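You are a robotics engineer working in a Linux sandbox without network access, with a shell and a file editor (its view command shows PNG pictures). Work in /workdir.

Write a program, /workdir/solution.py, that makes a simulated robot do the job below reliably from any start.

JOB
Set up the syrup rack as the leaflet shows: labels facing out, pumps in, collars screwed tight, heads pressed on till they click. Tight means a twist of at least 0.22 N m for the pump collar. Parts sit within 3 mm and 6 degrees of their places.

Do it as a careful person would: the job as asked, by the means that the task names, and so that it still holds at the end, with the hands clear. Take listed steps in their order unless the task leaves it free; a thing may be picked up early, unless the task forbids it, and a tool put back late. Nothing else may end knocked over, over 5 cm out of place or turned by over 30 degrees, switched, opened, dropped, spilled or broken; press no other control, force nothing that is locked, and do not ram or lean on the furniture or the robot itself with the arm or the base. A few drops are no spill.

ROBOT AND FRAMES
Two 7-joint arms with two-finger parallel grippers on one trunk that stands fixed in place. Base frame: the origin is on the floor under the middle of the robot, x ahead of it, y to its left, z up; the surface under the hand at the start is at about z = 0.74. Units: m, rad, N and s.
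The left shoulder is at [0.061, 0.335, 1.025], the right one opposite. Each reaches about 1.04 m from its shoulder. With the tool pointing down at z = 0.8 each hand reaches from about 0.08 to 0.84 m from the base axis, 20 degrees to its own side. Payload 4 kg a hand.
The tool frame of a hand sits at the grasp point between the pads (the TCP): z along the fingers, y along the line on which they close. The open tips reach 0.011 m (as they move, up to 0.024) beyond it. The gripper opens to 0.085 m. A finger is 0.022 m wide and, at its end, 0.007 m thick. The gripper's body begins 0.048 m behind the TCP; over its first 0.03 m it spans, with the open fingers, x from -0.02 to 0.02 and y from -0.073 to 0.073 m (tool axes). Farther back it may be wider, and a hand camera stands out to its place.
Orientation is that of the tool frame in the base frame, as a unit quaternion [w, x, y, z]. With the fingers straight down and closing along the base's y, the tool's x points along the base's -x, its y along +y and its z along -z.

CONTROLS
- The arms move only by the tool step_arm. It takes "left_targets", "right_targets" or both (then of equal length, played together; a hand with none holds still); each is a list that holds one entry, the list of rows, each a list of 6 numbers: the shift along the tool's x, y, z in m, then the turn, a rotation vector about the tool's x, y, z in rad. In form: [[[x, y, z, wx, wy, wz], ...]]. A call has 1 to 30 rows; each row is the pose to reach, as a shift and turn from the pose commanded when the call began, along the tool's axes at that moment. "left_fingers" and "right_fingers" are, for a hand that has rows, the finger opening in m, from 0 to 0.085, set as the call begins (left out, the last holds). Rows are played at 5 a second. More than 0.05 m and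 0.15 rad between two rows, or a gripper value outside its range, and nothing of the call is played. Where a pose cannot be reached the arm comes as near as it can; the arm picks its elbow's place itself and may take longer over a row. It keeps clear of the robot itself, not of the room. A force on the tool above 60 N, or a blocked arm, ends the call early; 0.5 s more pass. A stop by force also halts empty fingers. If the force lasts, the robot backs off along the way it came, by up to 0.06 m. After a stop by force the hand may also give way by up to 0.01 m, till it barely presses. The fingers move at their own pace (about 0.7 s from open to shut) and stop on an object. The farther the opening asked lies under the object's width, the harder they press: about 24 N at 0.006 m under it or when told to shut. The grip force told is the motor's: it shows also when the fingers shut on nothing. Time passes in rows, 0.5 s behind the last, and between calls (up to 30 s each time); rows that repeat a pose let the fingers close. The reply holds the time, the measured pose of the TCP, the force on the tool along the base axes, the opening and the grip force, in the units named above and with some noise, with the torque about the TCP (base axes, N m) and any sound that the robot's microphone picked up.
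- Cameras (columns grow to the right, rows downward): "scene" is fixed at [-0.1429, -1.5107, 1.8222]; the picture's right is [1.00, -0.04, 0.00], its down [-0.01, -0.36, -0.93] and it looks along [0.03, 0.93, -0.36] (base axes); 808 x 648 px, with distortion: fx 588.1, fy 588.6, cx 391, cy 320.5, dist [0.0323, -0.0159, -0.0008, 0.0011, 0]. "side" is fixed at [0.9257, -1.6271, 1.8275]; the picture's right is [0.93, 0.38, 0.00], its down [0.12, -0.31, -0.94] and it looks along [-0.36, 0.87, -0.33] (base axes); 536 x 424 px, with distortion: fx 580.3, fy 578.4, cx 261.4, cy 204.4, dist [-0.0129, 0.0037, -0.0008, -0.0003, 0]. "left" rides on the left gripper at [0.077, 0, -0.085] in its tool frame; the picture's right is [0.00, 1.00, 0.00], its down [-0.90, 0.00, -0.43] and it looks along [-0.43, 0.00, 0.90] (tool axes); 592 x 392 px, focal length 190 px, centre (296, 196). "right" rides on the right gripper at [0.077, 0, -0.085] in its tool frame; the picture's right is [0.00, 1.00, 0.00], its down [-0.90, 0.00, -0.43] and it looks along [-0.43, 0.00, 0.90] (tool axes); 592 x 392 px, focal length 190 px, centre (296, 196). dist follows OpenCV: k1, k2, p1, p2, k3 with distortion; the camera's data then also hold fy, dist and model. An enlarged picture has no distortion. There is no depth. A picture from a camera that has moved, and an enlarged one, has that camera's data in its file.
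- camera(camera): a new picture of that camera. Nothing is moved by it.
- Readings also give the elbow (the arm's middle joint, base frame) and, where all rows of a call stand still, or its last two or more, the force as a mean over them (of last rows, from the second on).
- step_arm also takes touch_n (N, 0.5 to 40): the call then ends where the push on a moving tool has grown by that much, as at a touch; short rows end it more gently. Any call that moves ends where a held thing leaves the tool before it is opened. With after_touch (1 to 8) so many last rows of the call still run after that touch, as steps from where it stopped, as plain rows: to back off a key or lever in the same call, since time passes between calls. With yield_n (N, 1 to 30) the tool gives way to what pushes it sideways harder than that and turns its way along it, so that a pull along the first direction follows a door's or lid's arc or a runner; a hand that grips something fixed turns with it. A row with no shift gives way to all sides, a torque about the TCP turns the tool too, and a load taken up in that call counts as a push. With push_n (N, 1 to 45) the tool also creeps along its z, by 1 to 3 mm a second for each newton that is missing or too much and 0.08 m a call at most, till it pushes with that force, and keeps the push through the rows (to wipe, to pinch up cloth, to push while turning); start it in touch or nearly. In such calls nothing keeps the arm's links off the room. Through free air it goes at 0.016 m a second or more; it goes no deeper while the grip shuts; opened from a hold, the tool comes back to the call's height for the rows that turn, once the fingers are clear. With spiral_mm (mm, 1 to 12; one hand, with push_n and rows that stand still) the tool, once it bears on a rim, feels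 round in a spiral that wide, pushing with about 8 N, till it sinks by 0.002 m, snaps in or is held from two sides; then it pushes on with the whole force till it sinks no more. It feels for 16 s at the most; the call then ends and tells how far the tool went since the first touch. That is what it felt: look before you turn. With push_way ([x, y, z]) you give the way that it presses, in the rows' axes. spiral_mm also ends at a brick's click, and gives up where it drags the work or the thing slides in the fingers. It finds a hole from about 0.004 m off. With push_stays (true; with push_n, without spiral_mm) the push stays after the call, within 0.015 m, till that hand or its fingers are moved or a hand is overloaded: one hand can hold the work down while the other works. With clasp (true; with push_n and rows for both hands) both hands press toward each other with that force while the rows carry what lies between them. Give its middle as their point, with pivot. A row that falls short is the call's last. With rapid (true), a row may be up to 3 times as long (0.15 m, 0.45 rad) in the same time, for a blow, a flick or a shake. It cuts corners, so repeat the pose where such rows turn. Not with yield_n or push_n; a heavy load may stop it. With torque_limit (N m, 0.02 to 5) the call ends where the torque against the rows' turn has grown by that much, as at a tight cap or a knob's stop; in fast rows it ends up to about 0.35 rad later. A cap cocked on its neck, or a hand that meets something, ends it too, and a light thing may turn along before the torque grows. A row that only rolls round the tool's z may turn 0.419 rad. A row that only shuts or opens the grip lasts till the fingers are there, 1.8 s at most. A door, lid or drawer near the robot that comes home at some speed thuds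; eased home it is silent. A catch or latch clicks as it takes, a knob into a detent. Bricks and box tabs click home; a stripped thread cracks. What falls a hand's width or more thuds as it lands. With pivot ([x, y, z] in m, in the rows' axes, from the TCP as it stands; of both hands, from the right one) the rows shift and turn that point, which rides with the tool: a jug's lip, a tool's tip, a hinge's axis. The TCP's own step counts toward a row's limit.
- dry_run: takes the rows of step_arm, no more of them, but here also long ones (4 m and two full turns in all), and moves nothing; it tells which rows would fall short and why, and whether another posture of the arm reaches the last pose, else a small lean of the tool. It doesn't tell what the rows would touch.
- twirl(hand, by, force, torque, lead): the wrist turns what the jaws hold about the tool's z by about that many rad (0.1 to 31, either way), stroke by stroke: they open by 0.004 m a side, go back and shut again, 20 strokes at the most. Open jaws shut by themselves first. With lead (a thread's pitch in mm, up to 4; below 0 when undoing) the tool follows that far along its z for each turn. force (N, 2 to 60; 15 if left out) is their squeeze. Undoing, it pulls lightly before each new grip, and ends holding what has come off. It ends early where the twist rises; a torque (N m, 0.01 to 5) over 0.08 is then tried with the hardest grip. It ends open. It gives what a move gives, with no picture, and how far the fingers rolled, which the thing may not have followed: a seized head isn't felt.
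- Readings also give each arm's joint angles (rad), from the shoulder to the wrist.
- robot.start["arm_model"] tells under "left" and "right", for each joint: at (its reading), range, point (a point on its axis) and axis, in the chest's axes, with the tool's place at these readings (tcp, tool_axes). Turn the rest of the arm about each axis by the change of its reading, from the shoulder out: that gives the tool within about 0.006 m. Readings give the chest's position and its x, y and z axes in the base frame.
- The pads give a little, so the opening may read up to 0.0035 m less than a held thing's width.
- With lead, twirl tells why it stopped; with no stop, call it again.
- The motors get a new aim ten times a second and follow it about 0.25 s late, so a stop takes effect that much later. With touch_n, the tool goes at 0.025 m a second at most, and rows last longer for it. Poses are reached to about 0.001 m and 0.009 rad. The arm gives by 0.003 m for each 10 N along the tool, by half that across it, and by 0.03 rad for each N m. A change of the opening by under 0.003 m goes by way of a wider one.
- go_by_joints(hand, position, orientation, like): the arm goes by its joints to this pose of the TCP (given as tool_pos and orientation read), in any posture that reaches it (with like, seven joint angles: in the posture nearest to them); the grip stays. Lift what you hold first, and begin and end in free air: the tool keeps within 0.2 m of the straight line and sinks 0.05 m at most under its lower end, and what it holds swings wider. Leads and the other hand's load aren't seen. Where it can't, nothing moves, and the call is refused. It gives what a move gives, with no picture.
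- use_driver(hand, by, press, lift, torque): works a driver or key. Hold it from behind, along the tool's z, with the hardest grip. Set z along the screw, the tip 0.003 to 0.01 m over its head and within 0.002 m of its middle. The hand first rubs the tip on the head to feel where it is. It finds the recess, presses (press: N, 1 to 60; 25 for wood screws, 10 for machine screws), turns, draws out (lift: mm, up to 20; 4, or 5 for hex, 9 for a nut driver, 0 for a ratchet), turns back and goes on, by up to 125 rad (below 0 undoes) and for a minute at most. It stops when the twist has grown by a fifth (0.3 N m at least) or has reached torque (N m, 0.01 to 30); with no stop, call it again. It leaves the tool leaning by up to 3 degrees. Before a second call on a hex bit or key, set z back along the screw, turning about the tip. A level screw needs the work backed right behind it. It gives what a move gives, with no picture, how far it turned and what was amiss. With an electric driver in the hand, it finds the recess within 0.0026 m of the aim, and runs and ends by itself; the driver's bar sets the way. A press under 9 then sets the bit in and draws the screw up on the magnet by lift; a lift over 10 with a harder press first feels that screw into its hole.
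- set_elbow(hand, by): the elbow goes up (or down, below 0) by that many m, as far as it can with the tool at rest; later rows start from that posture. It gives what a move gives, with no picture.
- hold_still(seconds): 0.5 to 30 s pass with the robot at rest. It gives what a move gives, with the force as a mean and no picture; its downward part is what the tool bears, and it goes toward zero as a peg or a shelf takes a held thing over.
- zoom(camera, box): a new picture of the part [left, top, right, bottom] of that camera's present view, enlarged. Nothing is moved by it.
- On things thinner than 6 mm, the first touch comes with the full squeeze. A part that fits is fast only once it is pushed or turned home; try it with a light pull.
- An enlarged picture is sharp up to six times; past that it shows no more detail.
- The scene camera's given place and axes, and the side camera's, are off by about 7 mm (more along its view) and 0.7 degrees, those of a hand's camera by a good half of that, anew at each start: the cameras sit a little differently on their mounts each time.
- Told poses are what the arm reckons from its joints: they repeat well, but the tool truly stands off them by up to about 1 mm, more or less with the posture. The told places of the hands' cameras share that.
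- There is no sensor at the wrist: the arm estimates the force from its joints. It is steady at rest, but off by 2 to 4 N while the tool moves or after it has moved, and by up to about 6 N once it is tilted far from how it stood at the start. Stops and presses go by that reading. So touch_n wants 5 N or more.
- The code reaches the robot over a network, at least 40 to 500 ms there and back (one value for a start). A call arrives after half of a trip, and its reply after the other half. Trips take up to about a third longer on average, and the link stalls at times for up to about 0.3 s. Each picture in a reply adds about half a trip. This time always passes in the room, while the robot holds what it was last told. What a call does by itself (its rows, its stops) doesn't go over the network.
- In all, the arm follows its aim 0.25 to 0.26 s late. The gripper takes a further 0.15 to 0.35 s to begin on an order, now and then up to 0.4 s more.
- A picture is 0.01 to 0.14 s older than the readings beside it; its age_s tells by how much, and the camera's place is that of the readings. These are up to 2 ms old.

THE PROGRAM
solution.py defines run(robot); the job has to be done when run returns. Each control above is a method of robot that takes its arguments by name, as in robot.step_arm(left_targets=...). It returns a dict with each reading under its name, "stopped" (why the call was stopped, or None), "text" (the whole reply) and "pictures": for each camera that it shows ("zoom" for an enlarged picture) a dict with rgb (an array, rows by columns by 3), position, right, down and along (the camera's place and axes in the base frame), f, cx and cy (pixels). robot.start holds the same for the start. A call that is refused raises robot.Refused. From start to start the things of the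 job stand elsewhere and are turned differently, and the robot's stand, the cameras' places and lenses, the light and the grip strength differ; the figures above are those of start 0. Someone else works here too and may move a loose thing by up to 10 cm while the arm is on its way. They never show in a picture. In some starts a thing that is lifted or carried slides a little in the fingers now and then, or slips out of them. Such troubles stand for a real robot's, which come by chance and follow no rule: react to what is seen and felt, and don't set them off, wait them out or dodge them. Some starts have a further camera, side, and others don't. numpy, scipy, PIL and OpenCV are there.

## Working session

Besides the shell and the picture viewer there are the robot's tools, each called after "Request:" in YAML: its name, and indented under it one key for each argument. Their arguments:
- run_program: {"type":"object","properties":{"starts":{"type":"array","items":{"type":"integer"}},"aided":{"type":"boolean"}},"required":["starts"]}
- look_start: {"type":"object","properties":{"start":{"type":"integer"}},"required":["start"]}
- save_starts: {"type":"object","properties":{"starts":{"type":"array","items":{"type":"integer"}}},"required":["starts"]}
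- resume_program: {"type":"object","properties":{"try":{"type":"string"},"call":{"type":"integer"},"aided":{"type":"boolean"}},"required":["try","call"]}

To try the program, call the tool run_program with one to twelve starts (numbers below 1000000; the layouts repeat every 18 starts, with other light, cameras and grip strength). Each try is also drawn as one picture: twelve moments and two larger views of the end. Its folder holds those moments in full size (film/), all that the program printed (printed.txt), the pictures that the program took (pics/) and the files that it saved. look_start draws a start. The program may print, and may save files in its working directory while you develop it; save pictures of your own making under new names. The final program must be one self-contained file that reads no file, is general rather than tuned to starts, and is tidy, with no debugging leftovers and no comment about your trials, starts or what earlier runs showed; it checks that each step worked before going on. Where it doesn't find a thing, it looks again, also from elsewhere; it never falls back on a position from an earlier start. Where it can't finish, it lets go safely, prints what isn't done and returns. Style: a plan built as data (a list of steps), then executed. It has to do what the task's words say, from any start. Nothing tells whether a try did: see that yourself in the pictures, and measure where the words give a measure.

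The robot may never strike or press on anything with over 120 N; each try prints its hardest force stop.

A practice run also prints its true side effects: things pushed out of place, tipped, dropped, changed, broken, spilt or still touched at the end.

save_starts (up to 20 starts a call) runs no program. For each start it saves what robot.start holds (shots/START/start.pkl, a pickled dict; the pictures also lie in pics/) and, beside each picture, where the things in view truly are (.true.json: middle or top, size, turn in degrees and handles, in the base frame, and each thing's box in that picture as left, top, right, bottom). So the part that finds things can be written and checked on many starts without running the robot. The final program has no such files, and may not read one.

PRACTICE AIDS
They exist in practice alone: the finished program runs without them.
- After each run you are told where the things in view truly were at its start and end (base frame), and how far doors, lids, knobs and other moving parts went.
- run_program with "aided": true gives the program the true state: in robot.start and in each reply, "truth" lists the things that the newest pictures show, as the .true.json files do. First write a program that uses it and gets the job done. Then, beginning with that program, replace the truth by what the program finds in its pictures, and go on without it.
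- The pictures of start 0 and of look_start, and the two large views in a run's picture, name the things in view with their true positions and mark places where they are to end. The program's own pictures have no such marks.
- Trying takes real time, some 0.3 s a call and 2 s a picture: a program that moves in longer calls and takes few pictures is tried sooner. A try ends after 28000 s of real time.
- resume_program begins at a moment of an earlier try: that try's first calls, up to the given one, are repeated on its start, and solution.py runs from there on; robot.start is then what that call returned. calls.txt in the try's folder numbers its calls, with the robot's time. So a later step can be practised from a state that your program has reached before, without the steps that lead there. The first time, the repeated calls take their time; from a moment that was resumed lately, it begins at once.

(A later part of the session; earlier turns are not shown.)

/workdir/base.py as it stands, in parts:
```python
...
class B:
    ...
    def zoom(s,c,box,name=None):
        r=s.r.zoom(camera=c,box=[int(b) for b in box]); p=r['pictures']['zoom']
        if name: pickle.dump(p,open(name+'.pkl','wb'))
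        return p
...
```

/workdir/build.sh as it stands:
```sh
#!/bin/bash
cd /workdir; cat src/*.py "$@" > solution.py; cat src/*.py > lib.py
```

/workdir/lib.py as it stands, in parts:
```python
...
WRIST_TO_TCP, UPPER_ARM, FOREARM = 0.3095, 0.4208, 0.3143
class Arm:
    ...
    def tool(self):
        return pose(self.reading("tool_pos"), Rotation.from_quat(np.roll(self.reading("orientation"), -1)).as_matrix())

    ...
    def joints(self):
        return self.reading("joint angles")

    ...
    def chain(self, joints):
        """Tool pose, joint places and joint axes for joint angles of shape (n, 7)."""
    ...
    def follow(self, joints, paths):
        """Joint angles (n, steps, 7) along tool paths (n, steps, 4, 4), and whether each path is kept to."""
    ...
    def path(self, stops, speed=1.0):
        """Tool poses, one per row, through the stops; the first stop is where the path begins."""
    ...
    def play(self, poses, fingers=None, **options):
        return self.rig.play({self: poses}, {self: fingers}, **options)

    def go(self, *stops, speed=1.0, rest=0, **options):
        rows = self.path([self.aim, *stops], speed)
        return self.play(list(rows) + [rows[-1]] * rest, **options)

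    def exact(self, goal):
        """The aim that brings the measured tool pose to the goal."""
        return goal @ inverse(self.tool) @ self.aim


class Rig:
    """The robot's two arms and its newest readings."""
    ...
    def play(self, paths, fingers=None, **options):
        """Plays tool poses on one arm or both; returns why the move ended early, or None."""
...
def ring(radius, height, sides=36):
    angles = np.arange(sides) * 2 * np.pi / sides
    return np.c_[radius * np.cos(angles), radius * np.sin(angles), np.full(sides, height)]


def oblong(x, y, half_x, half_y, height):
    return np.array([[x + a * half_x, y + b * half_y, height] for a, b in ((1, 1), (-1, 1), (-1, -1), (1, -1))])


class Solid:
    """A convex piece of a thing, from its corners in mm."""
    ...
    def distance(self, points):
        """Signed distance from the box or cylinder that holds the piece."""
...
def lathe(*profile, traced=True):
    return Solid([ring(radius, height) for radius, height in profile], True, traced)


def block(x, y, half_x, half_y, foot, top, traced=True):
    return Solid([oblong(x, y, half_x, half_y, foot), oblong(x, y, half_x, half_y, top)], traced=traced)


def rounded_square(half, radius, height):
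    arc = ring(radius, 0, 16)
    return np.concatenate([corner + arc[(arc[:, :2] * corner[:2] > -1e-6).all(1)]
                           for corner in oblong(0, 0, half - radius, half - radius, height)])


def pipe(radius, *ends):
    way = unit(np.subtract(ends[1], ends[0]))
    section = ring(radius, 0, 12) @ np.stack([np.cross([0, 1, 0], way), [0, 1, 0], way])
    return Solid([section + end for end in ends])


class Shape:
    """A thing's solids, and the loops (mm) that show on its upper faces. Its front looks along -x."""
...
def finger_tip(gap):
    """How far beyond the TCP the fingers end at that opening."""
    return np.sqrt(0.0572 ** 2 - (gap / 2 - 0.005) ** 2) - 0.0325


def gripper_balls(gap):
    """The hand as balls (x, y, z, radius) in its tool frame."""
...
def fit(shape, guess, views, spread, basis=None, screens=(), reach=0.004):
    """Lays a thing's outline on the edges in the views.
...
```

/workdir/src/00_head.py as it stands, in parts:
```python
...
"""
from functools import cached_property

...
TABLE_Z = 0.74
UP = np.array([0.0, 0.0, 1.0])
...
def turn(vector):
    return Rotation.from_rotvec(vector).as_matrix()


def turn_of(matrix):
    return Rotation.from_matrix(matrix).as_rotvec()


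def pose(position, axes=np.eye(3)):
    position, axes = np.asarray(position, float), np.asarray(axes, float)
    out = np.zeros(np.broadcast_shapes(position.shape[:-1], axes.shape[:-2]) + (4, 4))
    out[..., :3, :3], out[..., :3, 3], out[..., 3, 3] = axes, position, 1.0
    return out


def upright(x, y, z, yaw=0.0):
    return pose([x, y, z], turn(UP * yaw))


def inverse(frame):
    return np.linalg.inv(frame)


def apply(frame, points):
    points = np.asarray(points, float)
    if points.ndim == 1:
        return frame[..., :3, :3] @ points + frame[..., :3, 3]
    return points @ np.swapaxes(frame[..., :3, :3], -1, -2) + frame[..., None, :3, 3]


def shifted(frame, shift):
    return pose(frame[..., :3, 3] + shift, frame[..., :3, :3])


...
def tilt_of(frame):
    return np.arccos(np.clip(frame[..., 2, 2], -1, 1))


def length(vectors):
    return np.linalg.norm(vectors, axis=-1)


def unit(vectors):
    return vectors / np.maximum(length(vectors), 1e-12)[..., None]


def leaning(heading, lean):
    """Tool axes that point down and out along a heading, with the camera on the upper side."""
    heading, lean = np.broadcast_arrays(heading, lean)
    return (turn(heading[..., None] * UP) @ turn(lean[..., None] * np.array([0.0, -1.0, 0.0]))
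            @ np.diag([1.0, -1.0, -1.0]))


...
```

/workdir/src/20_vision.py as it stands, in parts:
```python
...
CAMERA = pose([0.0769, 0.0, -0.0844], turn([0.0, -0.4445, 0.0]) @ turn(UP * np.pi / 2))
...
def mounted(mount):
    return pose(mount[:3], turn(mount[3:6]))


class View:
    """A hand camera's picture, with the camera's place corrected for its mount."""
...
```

View /workdir/v/a.png

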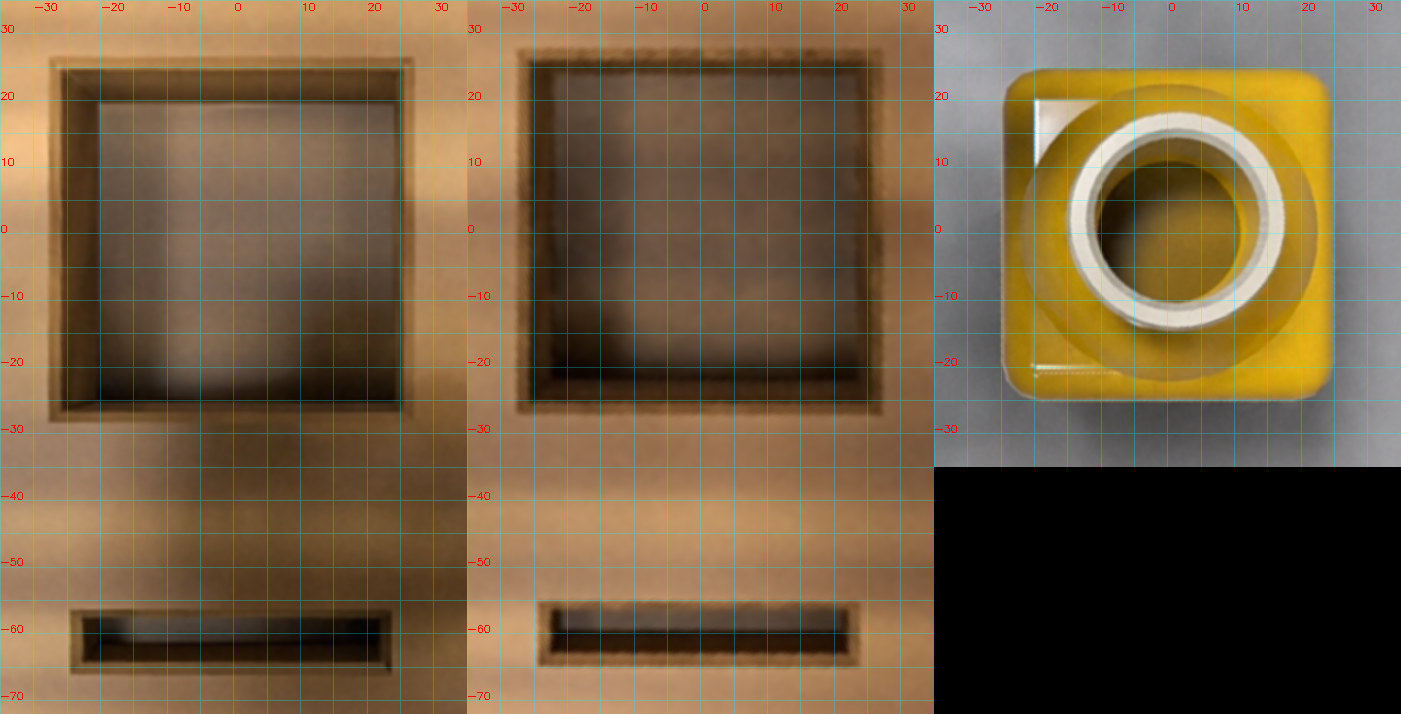

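```bash
cd /workdir
cat > src/35_parts.py <<'E'

POCKET_YS = 0.090 * np.array([1.5, 0.5, -0.5, -1.5])
SLOT_X, RACK_TOP, POCKET_FLOOR, SLOT_FLOOR = -0.0603, 0.032, 0.005, 0.019
NECK_TOP, STEM_TOP, STAND_TOP, TAG_FOOT = 0.1325, 0.0442, 0.1284, 0.004
STAND_HOLES = oblong(0, 0, 0.035, 0.030, STAND_TOP)

RACK = Shape([block(-18, 0, 58.6, 180, 0, 30, traced=False)],
             [oblong(-18, 0, 58.6, 180, 32)]
             + [oblong(x, y, half_x, half_y, z) for y in POCKET_YS * 1000 for x, half_x, half_y, z in (
                 (0, 27.35, 27.35, 32), (0, 25.75, 25.75, 30.2), (-60.3, 4.9, 24, 32), (-60.3, 3.35, 22.4, 30.2))],
             spacing=0.006)
STAND = Shape([block(0, 0, 57, 51, 0, 128.2, traced=False)], [oblong(0, 0, 57, 51, 128.4)], spacing=0.004)
BOTTLE = Shape([Solid([rounded_square(23.5, 4.5, 0), rounded_square(24.5, 5.5, 2), rounded_square(24.5, 5.5, 98),
                       rounded_square(22.9, 3.9, 101.9), rounded_square(19.6, 0.6, 103.5)]),
                lathe((22, 103.5), (19.3, 108), (13.5, 112.5), traced=False),
                lathe((13.5, 112.5), (14, 118), (14, 129), (13.4, 132.5))],
               [ring(10.36, 131.8), ring(13.4, 132.5)], spacing=0.003)
STEM = Shape([lathe((13.4, 0), (13.4, 2)), lathe((6.05, 2), (6.05, 42.7), (4.55, 44.2)),
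              lathe((9, 0), (9, -35), (2.5, -46)), lathe((2.5, -46), (2.5, -120.5))], spacing=0.0015)
COLLAR = Shape([lathe((18.6, 0), (18.6, 16.6), (17.2, 18))], [ring(6.68, 18), ring(17.2, 18)], spacing=0.0015)
HEAD = Shape([lathe((15, 12), (15, 22), (13.2, 24)), lathe((11, 0), (11, 12)),
              pipe(3.5, (-14, 0, 16.5), (-36.8, 0, 15)), pipe(3.4, (-36.8, 0, 15), (-40, 0, 9.5))],
             [ring(13.2, 24)], spacing=0.0015)
TAG = Shape([block(0, 0, 3, 22, 0, 38)], [oblong(0, 0, 3, 22, 38)], spacing=0.0015)
HOLDER = Shape([block(0, 0, 15, 40, 0, 12, traced=False)])

# Room left for the leaflet and the wall behind the rack, and for whatever lies past the stem stand.
LEAFLET = Shape([block(5, -15, 8, 222, -5, 305)])
LEAFLET_ON_RACK = pose([0.057, 0, 0.002], turn([0, np.radians(30), 0]))
BACKDROP = Shape([block(325, 0, 50, 1500, 0, 1500), block(190, -15, 85, 222, 0, 90), block(230, -15, 45, 222, 0, 200)])
NEIGHBOURS = Shape([block(15, -385, 125, 300, 0, 112), block(235, -505, 115, 300, 0, 300),
                    block(0, -615, 190, 300, 0, 230), block(-150, -460, 40, 300, 0, 25)])


@dataclass(frozen=True, eq=False)
class Kind:
    """How a kind of part is gripped. Heights are in the part's own frame."""
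    name: str
    shape: Shape
    width: float            # between the pads
    grip_height: float      # where the pads meet its axis
    grip_floor: float       # the fingers stay above this
    lift: float             # straight up by this much, it is clear of what it stood in
    leans: tuple            # of the hand, in degrees, the best first
    round: bool = False     # it may sit at any turn about its axis
    flat_sided: bool = False


KINDS = {kind.name: kind for kind in (
    Kind("bottle", BOTTLE, 0.028, 0.126, 0.1145, 0.040, (30, 36, 24, 42, 18, 48, 55, 10, 0)),
    Kind("stem", STEM, 0.012, 0.031, 0.008, 0.135, (42, 36, 48, 30, 55, 62, 70), round=True),
    Kind("collar", COLLAR, 0.038, 0.013, 0.0025, 0.030, (34, 28, 40, 22, 46, 16, 52, 10, 0), round=True),
    Kind("head", HEAD, 0.030, 0.017, 0.003, 0.030, (30, 24, 36, 42, 18, 48, 13, 7, 0)),
    Kind("tag", TAG, 0.044, 0.031, 0.018, 0.030, (48, 53, 58), flat_sided=True))}


@dataclass(eq=False)
class Thing:
    """Something on the table, and its pose as last measured."""
    shape: Shape
    frame: np.ndarray
    kind: Kind = None
    flavour: str = None
    front_known: bool = True
    placed: bool = False

    @property
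    def position(self):
        return self.frame[:3, 3]

    @property
    def middle(self):
        return apply(self.frame, self.shape.middle)

E
sed -i 's/^from functools import cached_property/from dataclasses import dataclass\nfrom functools import cached_property/' src/00_head.py
cat > src/50_plan.py <<'E'

# ---------------------------------------------------------------------------- planning

REACH, TOO_NEAR, HOVER = 0.718, 0.29, 0.035


def clearance(tools, balls, things, enough=0.03):
    """For each tool pose, the least room (up to enough) between the balls and the things or the table."""
    tools = np.asarray(tools)
    centres = apply(tools.reshape(-1, 4, 4), balls[:, :3])
    radii = np.broadcast_to(balls[:, 3], centres.shape[:2])
    room = np.minimum(centres[..., 2] - TABLE_Z - radii + np.where(radii < 0.005, enough, 0), enough)
    flat, radii, least = centres.reshape(-1, 3), radii.ravel(), room.reshape(-1)
    low = np.flatnonzero(flat[:, 2] - radii < TABLE_Z + 0.24)
    for thing in things:
        corners = apply(thing.frame, thing.shape.corners)
        near = low if corners[:, 2].max() < TABLE_Z + 0.21 else np.arange(len(flat))
        for axis in range(3):
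            value, swell = flat[near, axis], radii[near] + enough
            near = near[(value > corners[:, axis].min() - swell) & (value < corners[:, axis].max() + swell)]
        if len(near):
            local = apply(inverse(thing.frame), flat[near])
            gaps = np.min([solid.distance(local) for solid in thing.shape.solids], 0) - radii[near]
            least[near] = np.minimum(least[near], gaps)
    return room.min(1).reshape(tools.shape[:-2])


def part_balls(shape, frame=np.eye(4)):
    """A part as balls that fill its solids."""
    balls = []
    for solid in shape.solids:
        radius = max(solid.half.min(), 0.005)
        spans = [np.linspace(-1, 1, int(np.ceil(1.5 * (half - radius) / radius)) + 1) * (half - radius)
                 if half > 1.1 * radius else [0.0] for half in solid.half]
        grid = np.stack(np.meshgrid(*spans), -1).reshape(-1, 3)
        if solid.turned:
            grid[:, :2] *= np.minimum(1, max(solid.half[0] - radius, 0) / (length(grid[:, :2]) + 1e-9))[:, None]
        balls.append(np.c_[apply(frame, grid + solid.middle), np.full(len(grid), radius * (1 if solid.turned else 1.3))])
    return np.concatenate(balls)


def strain(arm, tools):
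    """How awkward tool poses are for the arm with its elbow up; infinite where it cannot reach."""
    wrist = arm.wrist(tools)
    span = length(wrist)
    bend = np.arccos(np.clip((span ** 2 + FOREARM ** 2 - UPPER_ARM ** 2) / (2 * span * FOREARM), -1, 1))
    slope = (np.arcsin(wrist[..., 2] / span) - bend)[..., None]
    out = unit(wrist * [1, 1, 0])
    forearm, under = out * np.cos(slope) + UP * np.sin(slope), out * np.sin(slope) - UP * np.cos(slope)
    fingers, camera = tools[..., :3, 2], tools[..., :3, 0]
    ahead, down = (fingers * forearm).sum(-1), (fingers * under).sum(-1)
    twist = np.arccos(np.clip((unit((camera + fingers) * [1, 1, 0]) * out).sum(-1), -1, 1))
    cost = (np.clip(span - 0.69, 0, None) / 0.03) ** 2 + 3 * np.clip(0.2 - down, 0, None) + 0.3 * twist ** 2
    possible = (span < REACH) & (span > TOO_NEAR) & (ahead > np.cos(1.88)) & (twist < 2.85)
    return np.where(possible & (wrist[..., 0] > 0.15), cost, np.inf)


def posture_cost(joints):
    return 0.5 * joints[..., 2] ** 2 + 0.15 * joints[..., 4] ** 2 + np.clip(0.2 - joints[..., 5], 0, 0.5)


def within_reach(arm, tool):
    """The pose drawn in toward the shoulder as far as it must be."""
    wrist = arm.wrist(tool)
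    level = np.sqrt(max(REACH ** 2 - wrist[2] ** 2, 0.01))
    return shifted(tool, -unit(wrist * [1, 1, 0]) * max(length(wrist[:2]) - level, 0))


def route(arm, start, goal, balls, things):
    """Stops of the lowest way from start to goal that keeps clear of the things; None if there is none."""
    ends = clearance([start, goal], balls, things)
    low = min(start[2, 3], goal[2, 3])
    for height in np.r_[low, np.arange(low + 0.03, TABLE_Z + 0.42, 0.03)]:
        lifted = [within_reach(arm, shifted(end, UP * (height - end[2, 3]))) for end in (start, goal)
                  if height > end[2, 3] + 0.005]
        way = arm.path([start, *lifted, goal], 0.4)
        away = np.stack([length(way[:, :3, 3] - end[:3, 3]) for end in (start, goal)], 1)
        needed = np.minimum((ends - 0.003 + 0.15 * np.clip(away - 0.06, 0, None)).min(1), 0.018)
        rising = np.any([length(way[:, :2, 3] - end[:2, 3]) < 0.002 for end in (start, goal)], 0)
        needed[rising] = np.minimum(needed[rising], min(0.005, ends.min() - 0.001))
        if (clearance(way, balls, things) >= needed).all():
            return [*lifted, goal]
    return None


def rehearse(arm, ways, things, joints=None):
    """Cost of each way (a list of stops) as the arm would go it; infinite where it would stick or brush a thing."""
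    paths = [arm.path(way) for way in ways]
    count = max(map(len, paths))
    padded = np.stack([np.concatenate([path, np.repeat(path[-1:], count - len(path), 0)]) for path in paths])
    track, kept = arm.follow(arm.joints if joints is None else joints, padded)
    places = arm.chain(track[:, ::2].reshape(-1, 7))[1]
    links = pose(np.stack([places[:, 3], (places[:, 3] + places[:, 4]) / 2, places[:, 4]], 1))
    room = clearance(links, np.array([[0, 0, 0, 0.052]]), things).reshape(len(ways), -1).min(1)
    swing = abs(np.diff(track, axis=1, prepend=track[:, :1])).max(2)
    cost = 0.02 * np.array([len(path) for path in paths]) + np.clip(swing - 0.22, 0, None).sum(1)
    return np.where(kept & (room > 0.01), cost + posture_cost(track[:, -1]), np.inf)


def grasp(kind, heading, lean):
    """Tool poses in a part's frame that hold it between the ends of the pads."""
    axes = leaning(heading, lean)
    depth = np.minimum((kind.grip_height - kind.grip_floor - 0.011 * np.sin(lean)) / np.cos(lean), 0.011)
    return pose(UP * kind.grip_height - axes[..., 2] * (finger_tip(kind.width) - depth)[..., None], axes)


def grasps(kind):
    """All the ways to hold a kind of part, and what each costs."""
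    headings = [0.0] if kind.flat_sided else np.radians(np.arange(-180, 180, 10))
    heading, lean = (grid.ravel() for grid in np.meshgrid(headings, np.radians(kind.leans)))
    return grasp(kind, heading, lean), ((lean - np.radians(kind.leans[0])) / np.radians(14)) ** 2


def opening(kind):
    return kind.width + 0.014


def access(arm, kind, frames, holds, things, rise):
    """Cost of the hand holding a part at the frames in those ways and rising from there; infinite where it cannot."""
    tools = frames @ holds
    cost = np.maximum(strain(arm, tools), strain(arm, shifted(tools, UP * rise)))
    usable = np.isfinite(cost)
    if usable.any():
        balls = gripper_balls(opening(kind))
        room = np.min([clearance(shifted(tools[usable], UP * up), balls, things, 0.014) for up in (0, HOVER)], 0)
        cost[usable] += np.where(room > 0.001, 6 * (1 - room / 0.014) ** 2, np.inf)
    return cost

E
cat > x/dbg.py <<'E'
import pickle,time
np.set_printoptions(precision=4,suppress=True,linewidth=160)
class Spy:
    """logs every call and saves every picture"""
    def __init__(s,robot): s.r=robot; s.start=robot.start; s.Refused=robot.Refused; s.n=0; s.rig=None; s.truth=robot.start.get('truth'); s.f=open('log.txt','w'); s.t0=time.time()
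    def note(s,*a): print('   ',*a,file=s.f,flush=True)
    def __getattr__(s,name):
        def call(**k):
            r=getattr(s.r,name)(**k); s.n+=1
            if r.get('truth'): s.truth=r['truth']
            if name in('camera','zoom'):
                p=list(r['pictures'].values())[0]; a=[a for a in s.rig.arms if a.name==k['camera']] if s.rig else None
                if a: pickle.dump((p,a[0].mount,a[0].gap,r.get('truth')),open('p%03d.pkl'%s.n,'wb'))
                print(s.n,name,k['camera'],round(p['f']/189.6,1),file=s.f,flush=True)
            elif 'clock' in r:
                hs=[h for h in('left','right') if h+'_targets' in k or k.get('hand')==h] or ['left','right']
                o={a:(len(b[0]) if 'targets' in a else np.round(b,4).tolist() if not isinstance(b,(str,bool)) else b) for a,b in k.items()}
                ex=[l for l in r['text'].split('\n') if not l.startswith(('left_','right_','chest','clock')) and 'joints allow' not in l]
                print(s.n,'t=%.1f/%d/%d'%(r['clock'],time.time()-s.t0,time.process_time()),name[:4],' '.join(f'{a.replace("left_","L").replace("right_","R").replace("targets","")}={b}' for a,b in o.items()),'|',*[f"{r[h+'_tool_pos']} F{r[h+'_ft_force']} T{r[h+'_torque']} g{r[h+'_finger_gap']}/{r[h+'_grasp_force']} q{np.round(r[h+'_joint angles'],1).tolist()}".replace(', ',',') for h in hs],r['stopped'] or '',*ex,file=s.f,flush=True)
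            return r
        return call
E
cat > x/e3.py <<'E'
def T(x,y,z,az,t): return pose([x,y,z],leaning(np.radians(az),np.radians(t)))
def look(arm,X,z):
    l=apply(inverse(arm.tool@CAMERA@mounted(arm.mount)),np.array(X,float)); u=np.array([296,196])+189.6*l[:2]/l[2]
    s=np.array([592,392])/z; a=np.clip(u-s/2,0,np.array([592,392])-s)
    return View(arm.rig.robot.zoom(camera=arm.name,box=[int(v) for v in np.r_[a,a+s]])['pictures']['zoom'],arm.mount,arm.gap)
def d6(a,b): return np.r_[(a-b)[:3,3]*1e3,np.degrees(turn_of(a[:3,:3]@b[:3,:3].T))].round(2)
FLAT=np.array([.002,.002,0,0,0,.03])
def over(arm,goal,h): arm.go(within_reach(arm,shifted(arm.aim,UP*max(0,h-arm.aim[2,3]))),within_reach(arm,shifted(goal,UP*max(0,h-goal[2,3]))),goal)
def pick(arm,kind,frame,heading,lean,h,screens=()):
    g=grasp(kind,np.radians(heading),np.radians(lean)); N=arm.rig.robot.note
    arm.play([arm.aim],opening(kind)); over(arm,shifted(frame@g,UP*HOVER),h)
    v=look(arm,apply(frame,UP*kind.grip_height),3); f,m=fit(kind.shape,frame,[v],FLAT*[1,1,1,1,1,not kind.round],screens=screens); N('hover',kind.name,d6(f,frame),m)
    arm.go(arm.exact(f@g),speed=.35); N('at',d6(arm.tool,f@g)); arm.play([arm.aim],0.0)
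    held=inverse(arm.tool)@f; arm.go(shifted(arm.aim,UP*kind.lift),speed=.4); return inhand(arm,kind,held)[0]
def inhand(arm,kind,held,X=None,z=3):
    v=look(arm,apply(arm.tool@held,UP*kind.grip_height) if X is None else X,z); g=v.tool@held
    f,m=fit(kind.shape,g,[v],[.002,.001,.002,.01,.04,.01],pose(apply(g,UP*kind.grip_height),v.tool[:3,:3]))
    arm.rig.robot.note('inhand',d6(inverse(v.tool)@f,held),m,'pos',f[:3,3],'tilt',np.degrees(tilt_of(f)).round(1),[(t['centre'],t['yaw'],t['tilt']) for t in arm.rig.robot.truth if kind.name in t['name'] and length(t['centre'][:2]-f[:2,3])<.02])
    return inverse(v.tool)@f,v
def setup(robot):
    robot=Spy(robot); rig=robot.rig=Rig(robot); L,R=rig.arms
    L.mount=np.array([2.5,.11,-2.89,-.16,.64,-12.37])*1e-3; R.mount=np.array([-.75,-2.29,-4.26,2.42,-1.46,-1.02])*1e-3
    return robot,rig,L,R,robot.note
E
cat > x/e4.py <<'E'
def run(robot):
    robot,rig,L,R,N=setup(robot); K=KINDS
    rig.play({a:[a.aim@pose([0,0,0],turn(UP*-np.sign(a.axes[6]@a.tip[:3,2])*np.sign(a.joints[6])*3*s)) for s in np.linspace(0,1,9)[1:]] for a in rig.arms})
    rig.play({a:a.path([a.aim,T(.45,a.side*.4,1.08,0,15)]) for a in rig.arms})
    for a in rig.arms:
        rig.reply=robot.go_by_joints(hand=a.name,position=a.aim[:3,3].tolist(),orientation=rig.reply[a.name+'_orientation'],like=[-.2,0,0,1.8,0,1.1,.2]); a.aim=a.tool
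    rack=upright(.7075,0,.74)
    held=pick(L,K['bottle'],upright(.743,.46,.74,np.radians(80)),-50,36,1.0)
    tg=rack@upright(0,.045,POCKET_FLOOR); over(L,shifted(tg@inverse(held),UP*.04),1.03)
    held,v=inhand(L,K['bottle'],held,z=2); f,m=fit(RACK,rack,[v],FLAT*[1,1,1,1,1,.1],screens=[Thing(BOTTLE,v.tool@held)]); N('rack',d6(f,rack),m); rack=f
    tg=rack@upright(0,.045,POCKET_FLOOR); g=tg@inverse(held); L.go(L.exact(shifted(g,UP*.032))); N('at',d6(L.tool,g))
    L.go(L.exact(shifted(g,UP*-.006)),speed=.2,touch_n=8); N('at',d6(L.tool,g)); inhand(L,K['bottle'],held)
    L.play([L.aim],.044); L.go(shifted(L.aim,UP*.04)); bottle,m=fit(BOTTLE,tg,[look(L,apply(tg,UP*.12),3)],FLAT+[0,0,.002,0,0,0]); N('bottle',d6(bottle,tg),m,[t for t in robot.truth if t['name']=='banana bottle'])
    over(L,T(.45,.45,1.08,0,15),1.0)
    stand=Thing(STAND,upright(.645,-.295,.74))
    held=pick(R,K['stem'],upright(.68,-.265,.74+STAND_TOP),20,42,1.0,[stand])
    tg=tg@upright(0,0,NECK_TOP); over(R,shifted(tg@inverse(held),UP*.135),1.05); held,v=inhand(R,K['stem'],held)
    b,m=fit(BOTTLE,bottle,[v],FLAT,screens=[Thing(STEM,v.tool@held)]); N('bottle',d6(b,bottle),m)
    g=b@upright(0,0,NECK_TOP)@inverse(held); R.go(R.exact(shifted(g,UP*.128))); R.go(R.exact(shifted(g,UP*-.005)),speed=.2,touch_n=8); N('at',d6(R.tool,g)); inhand(R,K['stem'],held)
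    R.play([R.aim],.04); R.go(shifted(R.aim,[-.03,0,.03])); stem,m=fit(STEM,tg,[look(R,apply(tg,UP*.02),4)],[.002,.002,.001,.02,.02,0],screens=[Thing(BOTTLE,shifted(b,-UP*.002))]); N('stem',d6(stem,tg),m,[t for t in robot.truth if t['name']=='pump stem'])
    over(R,T(.45,-.45,1.08,0,15),1.0)
    held=pick(L,K['collar'],upright(.714,.322,.74),10,34,.97)
    g=tg@upright(0,0,STEM_TOP+.004)@inverse(held); over(L,shifted(g,[-.035,0,.003]),.96); held,v=inhand(L,K['collar'],held,apply(tg,[-.02,0,.045]),3.5)
    stem,m=fit(STEM,tg,[v],[.002,.002,.001,.02,.02,0],screens=[Thing(BOTTLE,shifted(bottle,-UP*.002)),Thing(COLLAR,v.tool@held)]); N('stem',d6(stem,tg),m)
    g=pose(apply(stem,UP*STEM_TOP))@inverse(held); L.go(L.exact(shifted(g,UP*.004)),speed=.4); N('at',d6(L.tool,g)); L.go(L.exact(shifted(g,UP*.002))); N('at',d6(L.tool,g)); inhand(L,K['collar'],held,z=5)
    L.go(L.exact(shifted(g,UP*-.06)),speed=.2,touch_n=8); N('collar foot over neck top',(L.tool@held)[:3,3]-stem[:3,3]); inhand(L,K['collar'],held,z=5); N(held.tolist())
E
./build.sh x/dbg.py x/e3.py x/e4.py
```

```text
(no output)
```

Request:
run_program:
  starts: [2]
  aided: true

```text
start 2: the program ran to its end; ended at 93 s after 50 calls; force stops 0; side effects: sy collar0 is still touched; picture: runs/008_start2/film.png
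truly, at the start (base frame, m): caramel bottle middle [0.401, 0.189, 0.806], turned -82.0 degrees; pump stem middle [0.61, -0.265, 0.83], turned -90.0 degrees; caramel tag middle [0.485, -0.009, 0.763], turned -90.0 degrees; banana bottle middle [0.743, 0.46, 0.806], turned -10.0 degrees; pump stem middle [0.61, -0.325, 0.83], turned -90.0 degrees; banana tag middle [0.485, 0.147, 0.763], turned -90.0 degrees; cherry bottle middle [0.829, 0.316, 0.806], turned 94.0 degrees; pump stem middle [0.68, -0.265, 0.83], turned -90.0 degrees; cherry tag middle [0.485, -0.087, 0.763], turned -90.0 degrees; mint bottle middle [0.385, 0.33, 0.806], turned -18.0 degrees; pump stem middle [0.68, -0.325, 0.83], turned -90.0 degrees; mint tag middle [0.485, 0.069, 0.763], turned -90.0 degrees; pump collar middle [0.714, 0.322, 0.749], turned -171.0 degrees; pump head middle [0.587, -0.032, 0.752], turned 147.0 degrees; pump collar middle [0.552, 0.163, 0.749], turned 119.0 degrees; pump head middle [0.554, -0.115, 0.752], turned -33.0 degrees
truly, at the end (base frame, m): caramel bottle middle [0.401, 0.189, 0.806], turned -82.0 degrees; pump stem middle [0.61, -0.265, 0.83], turned -90.0 degrees; caramel tag middle [0.485, -0.009, 0.763], turned -90.0 degrees; banana bottle middle [0.707, 0.046, 0.812], turned -90.0 degrees; pump stem middle [0.61, -0.325, 0.83], turned -90.0 degrees; banana tag middle [0.485, 0.147, 0.763], turned -90.0 degrees; cherry bottle middle [0.829, 0.316, 0.806], turned 94.0 degrees; pump stem middle [0.707, 0.046, 0.841], turned -91.0 degrees; cherry tag middle [0.485, -0.087, 0.763], turned -90.0 degrees; mint bottle middle [0.385, 0.33, 0.806], turned -18.0 degrees; pump stem middle [0.68, -0.325, 0.83], turned -90.0 degrees; mint tag middle [0.485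, 0.069, 0.763], turned -90.0 degrees; pump collar middle [0.707, 0.046, 0.881], turned -171.0 degrees; pump head middle [0.587, -0.032, 0.752], turned 147.0 degrees; pump collar middle [0.552, 0.163, 0.749], turned 119.0 degrees; pump head middle [0.554, -0.115, 0.752], turned -33.0 degrees
```

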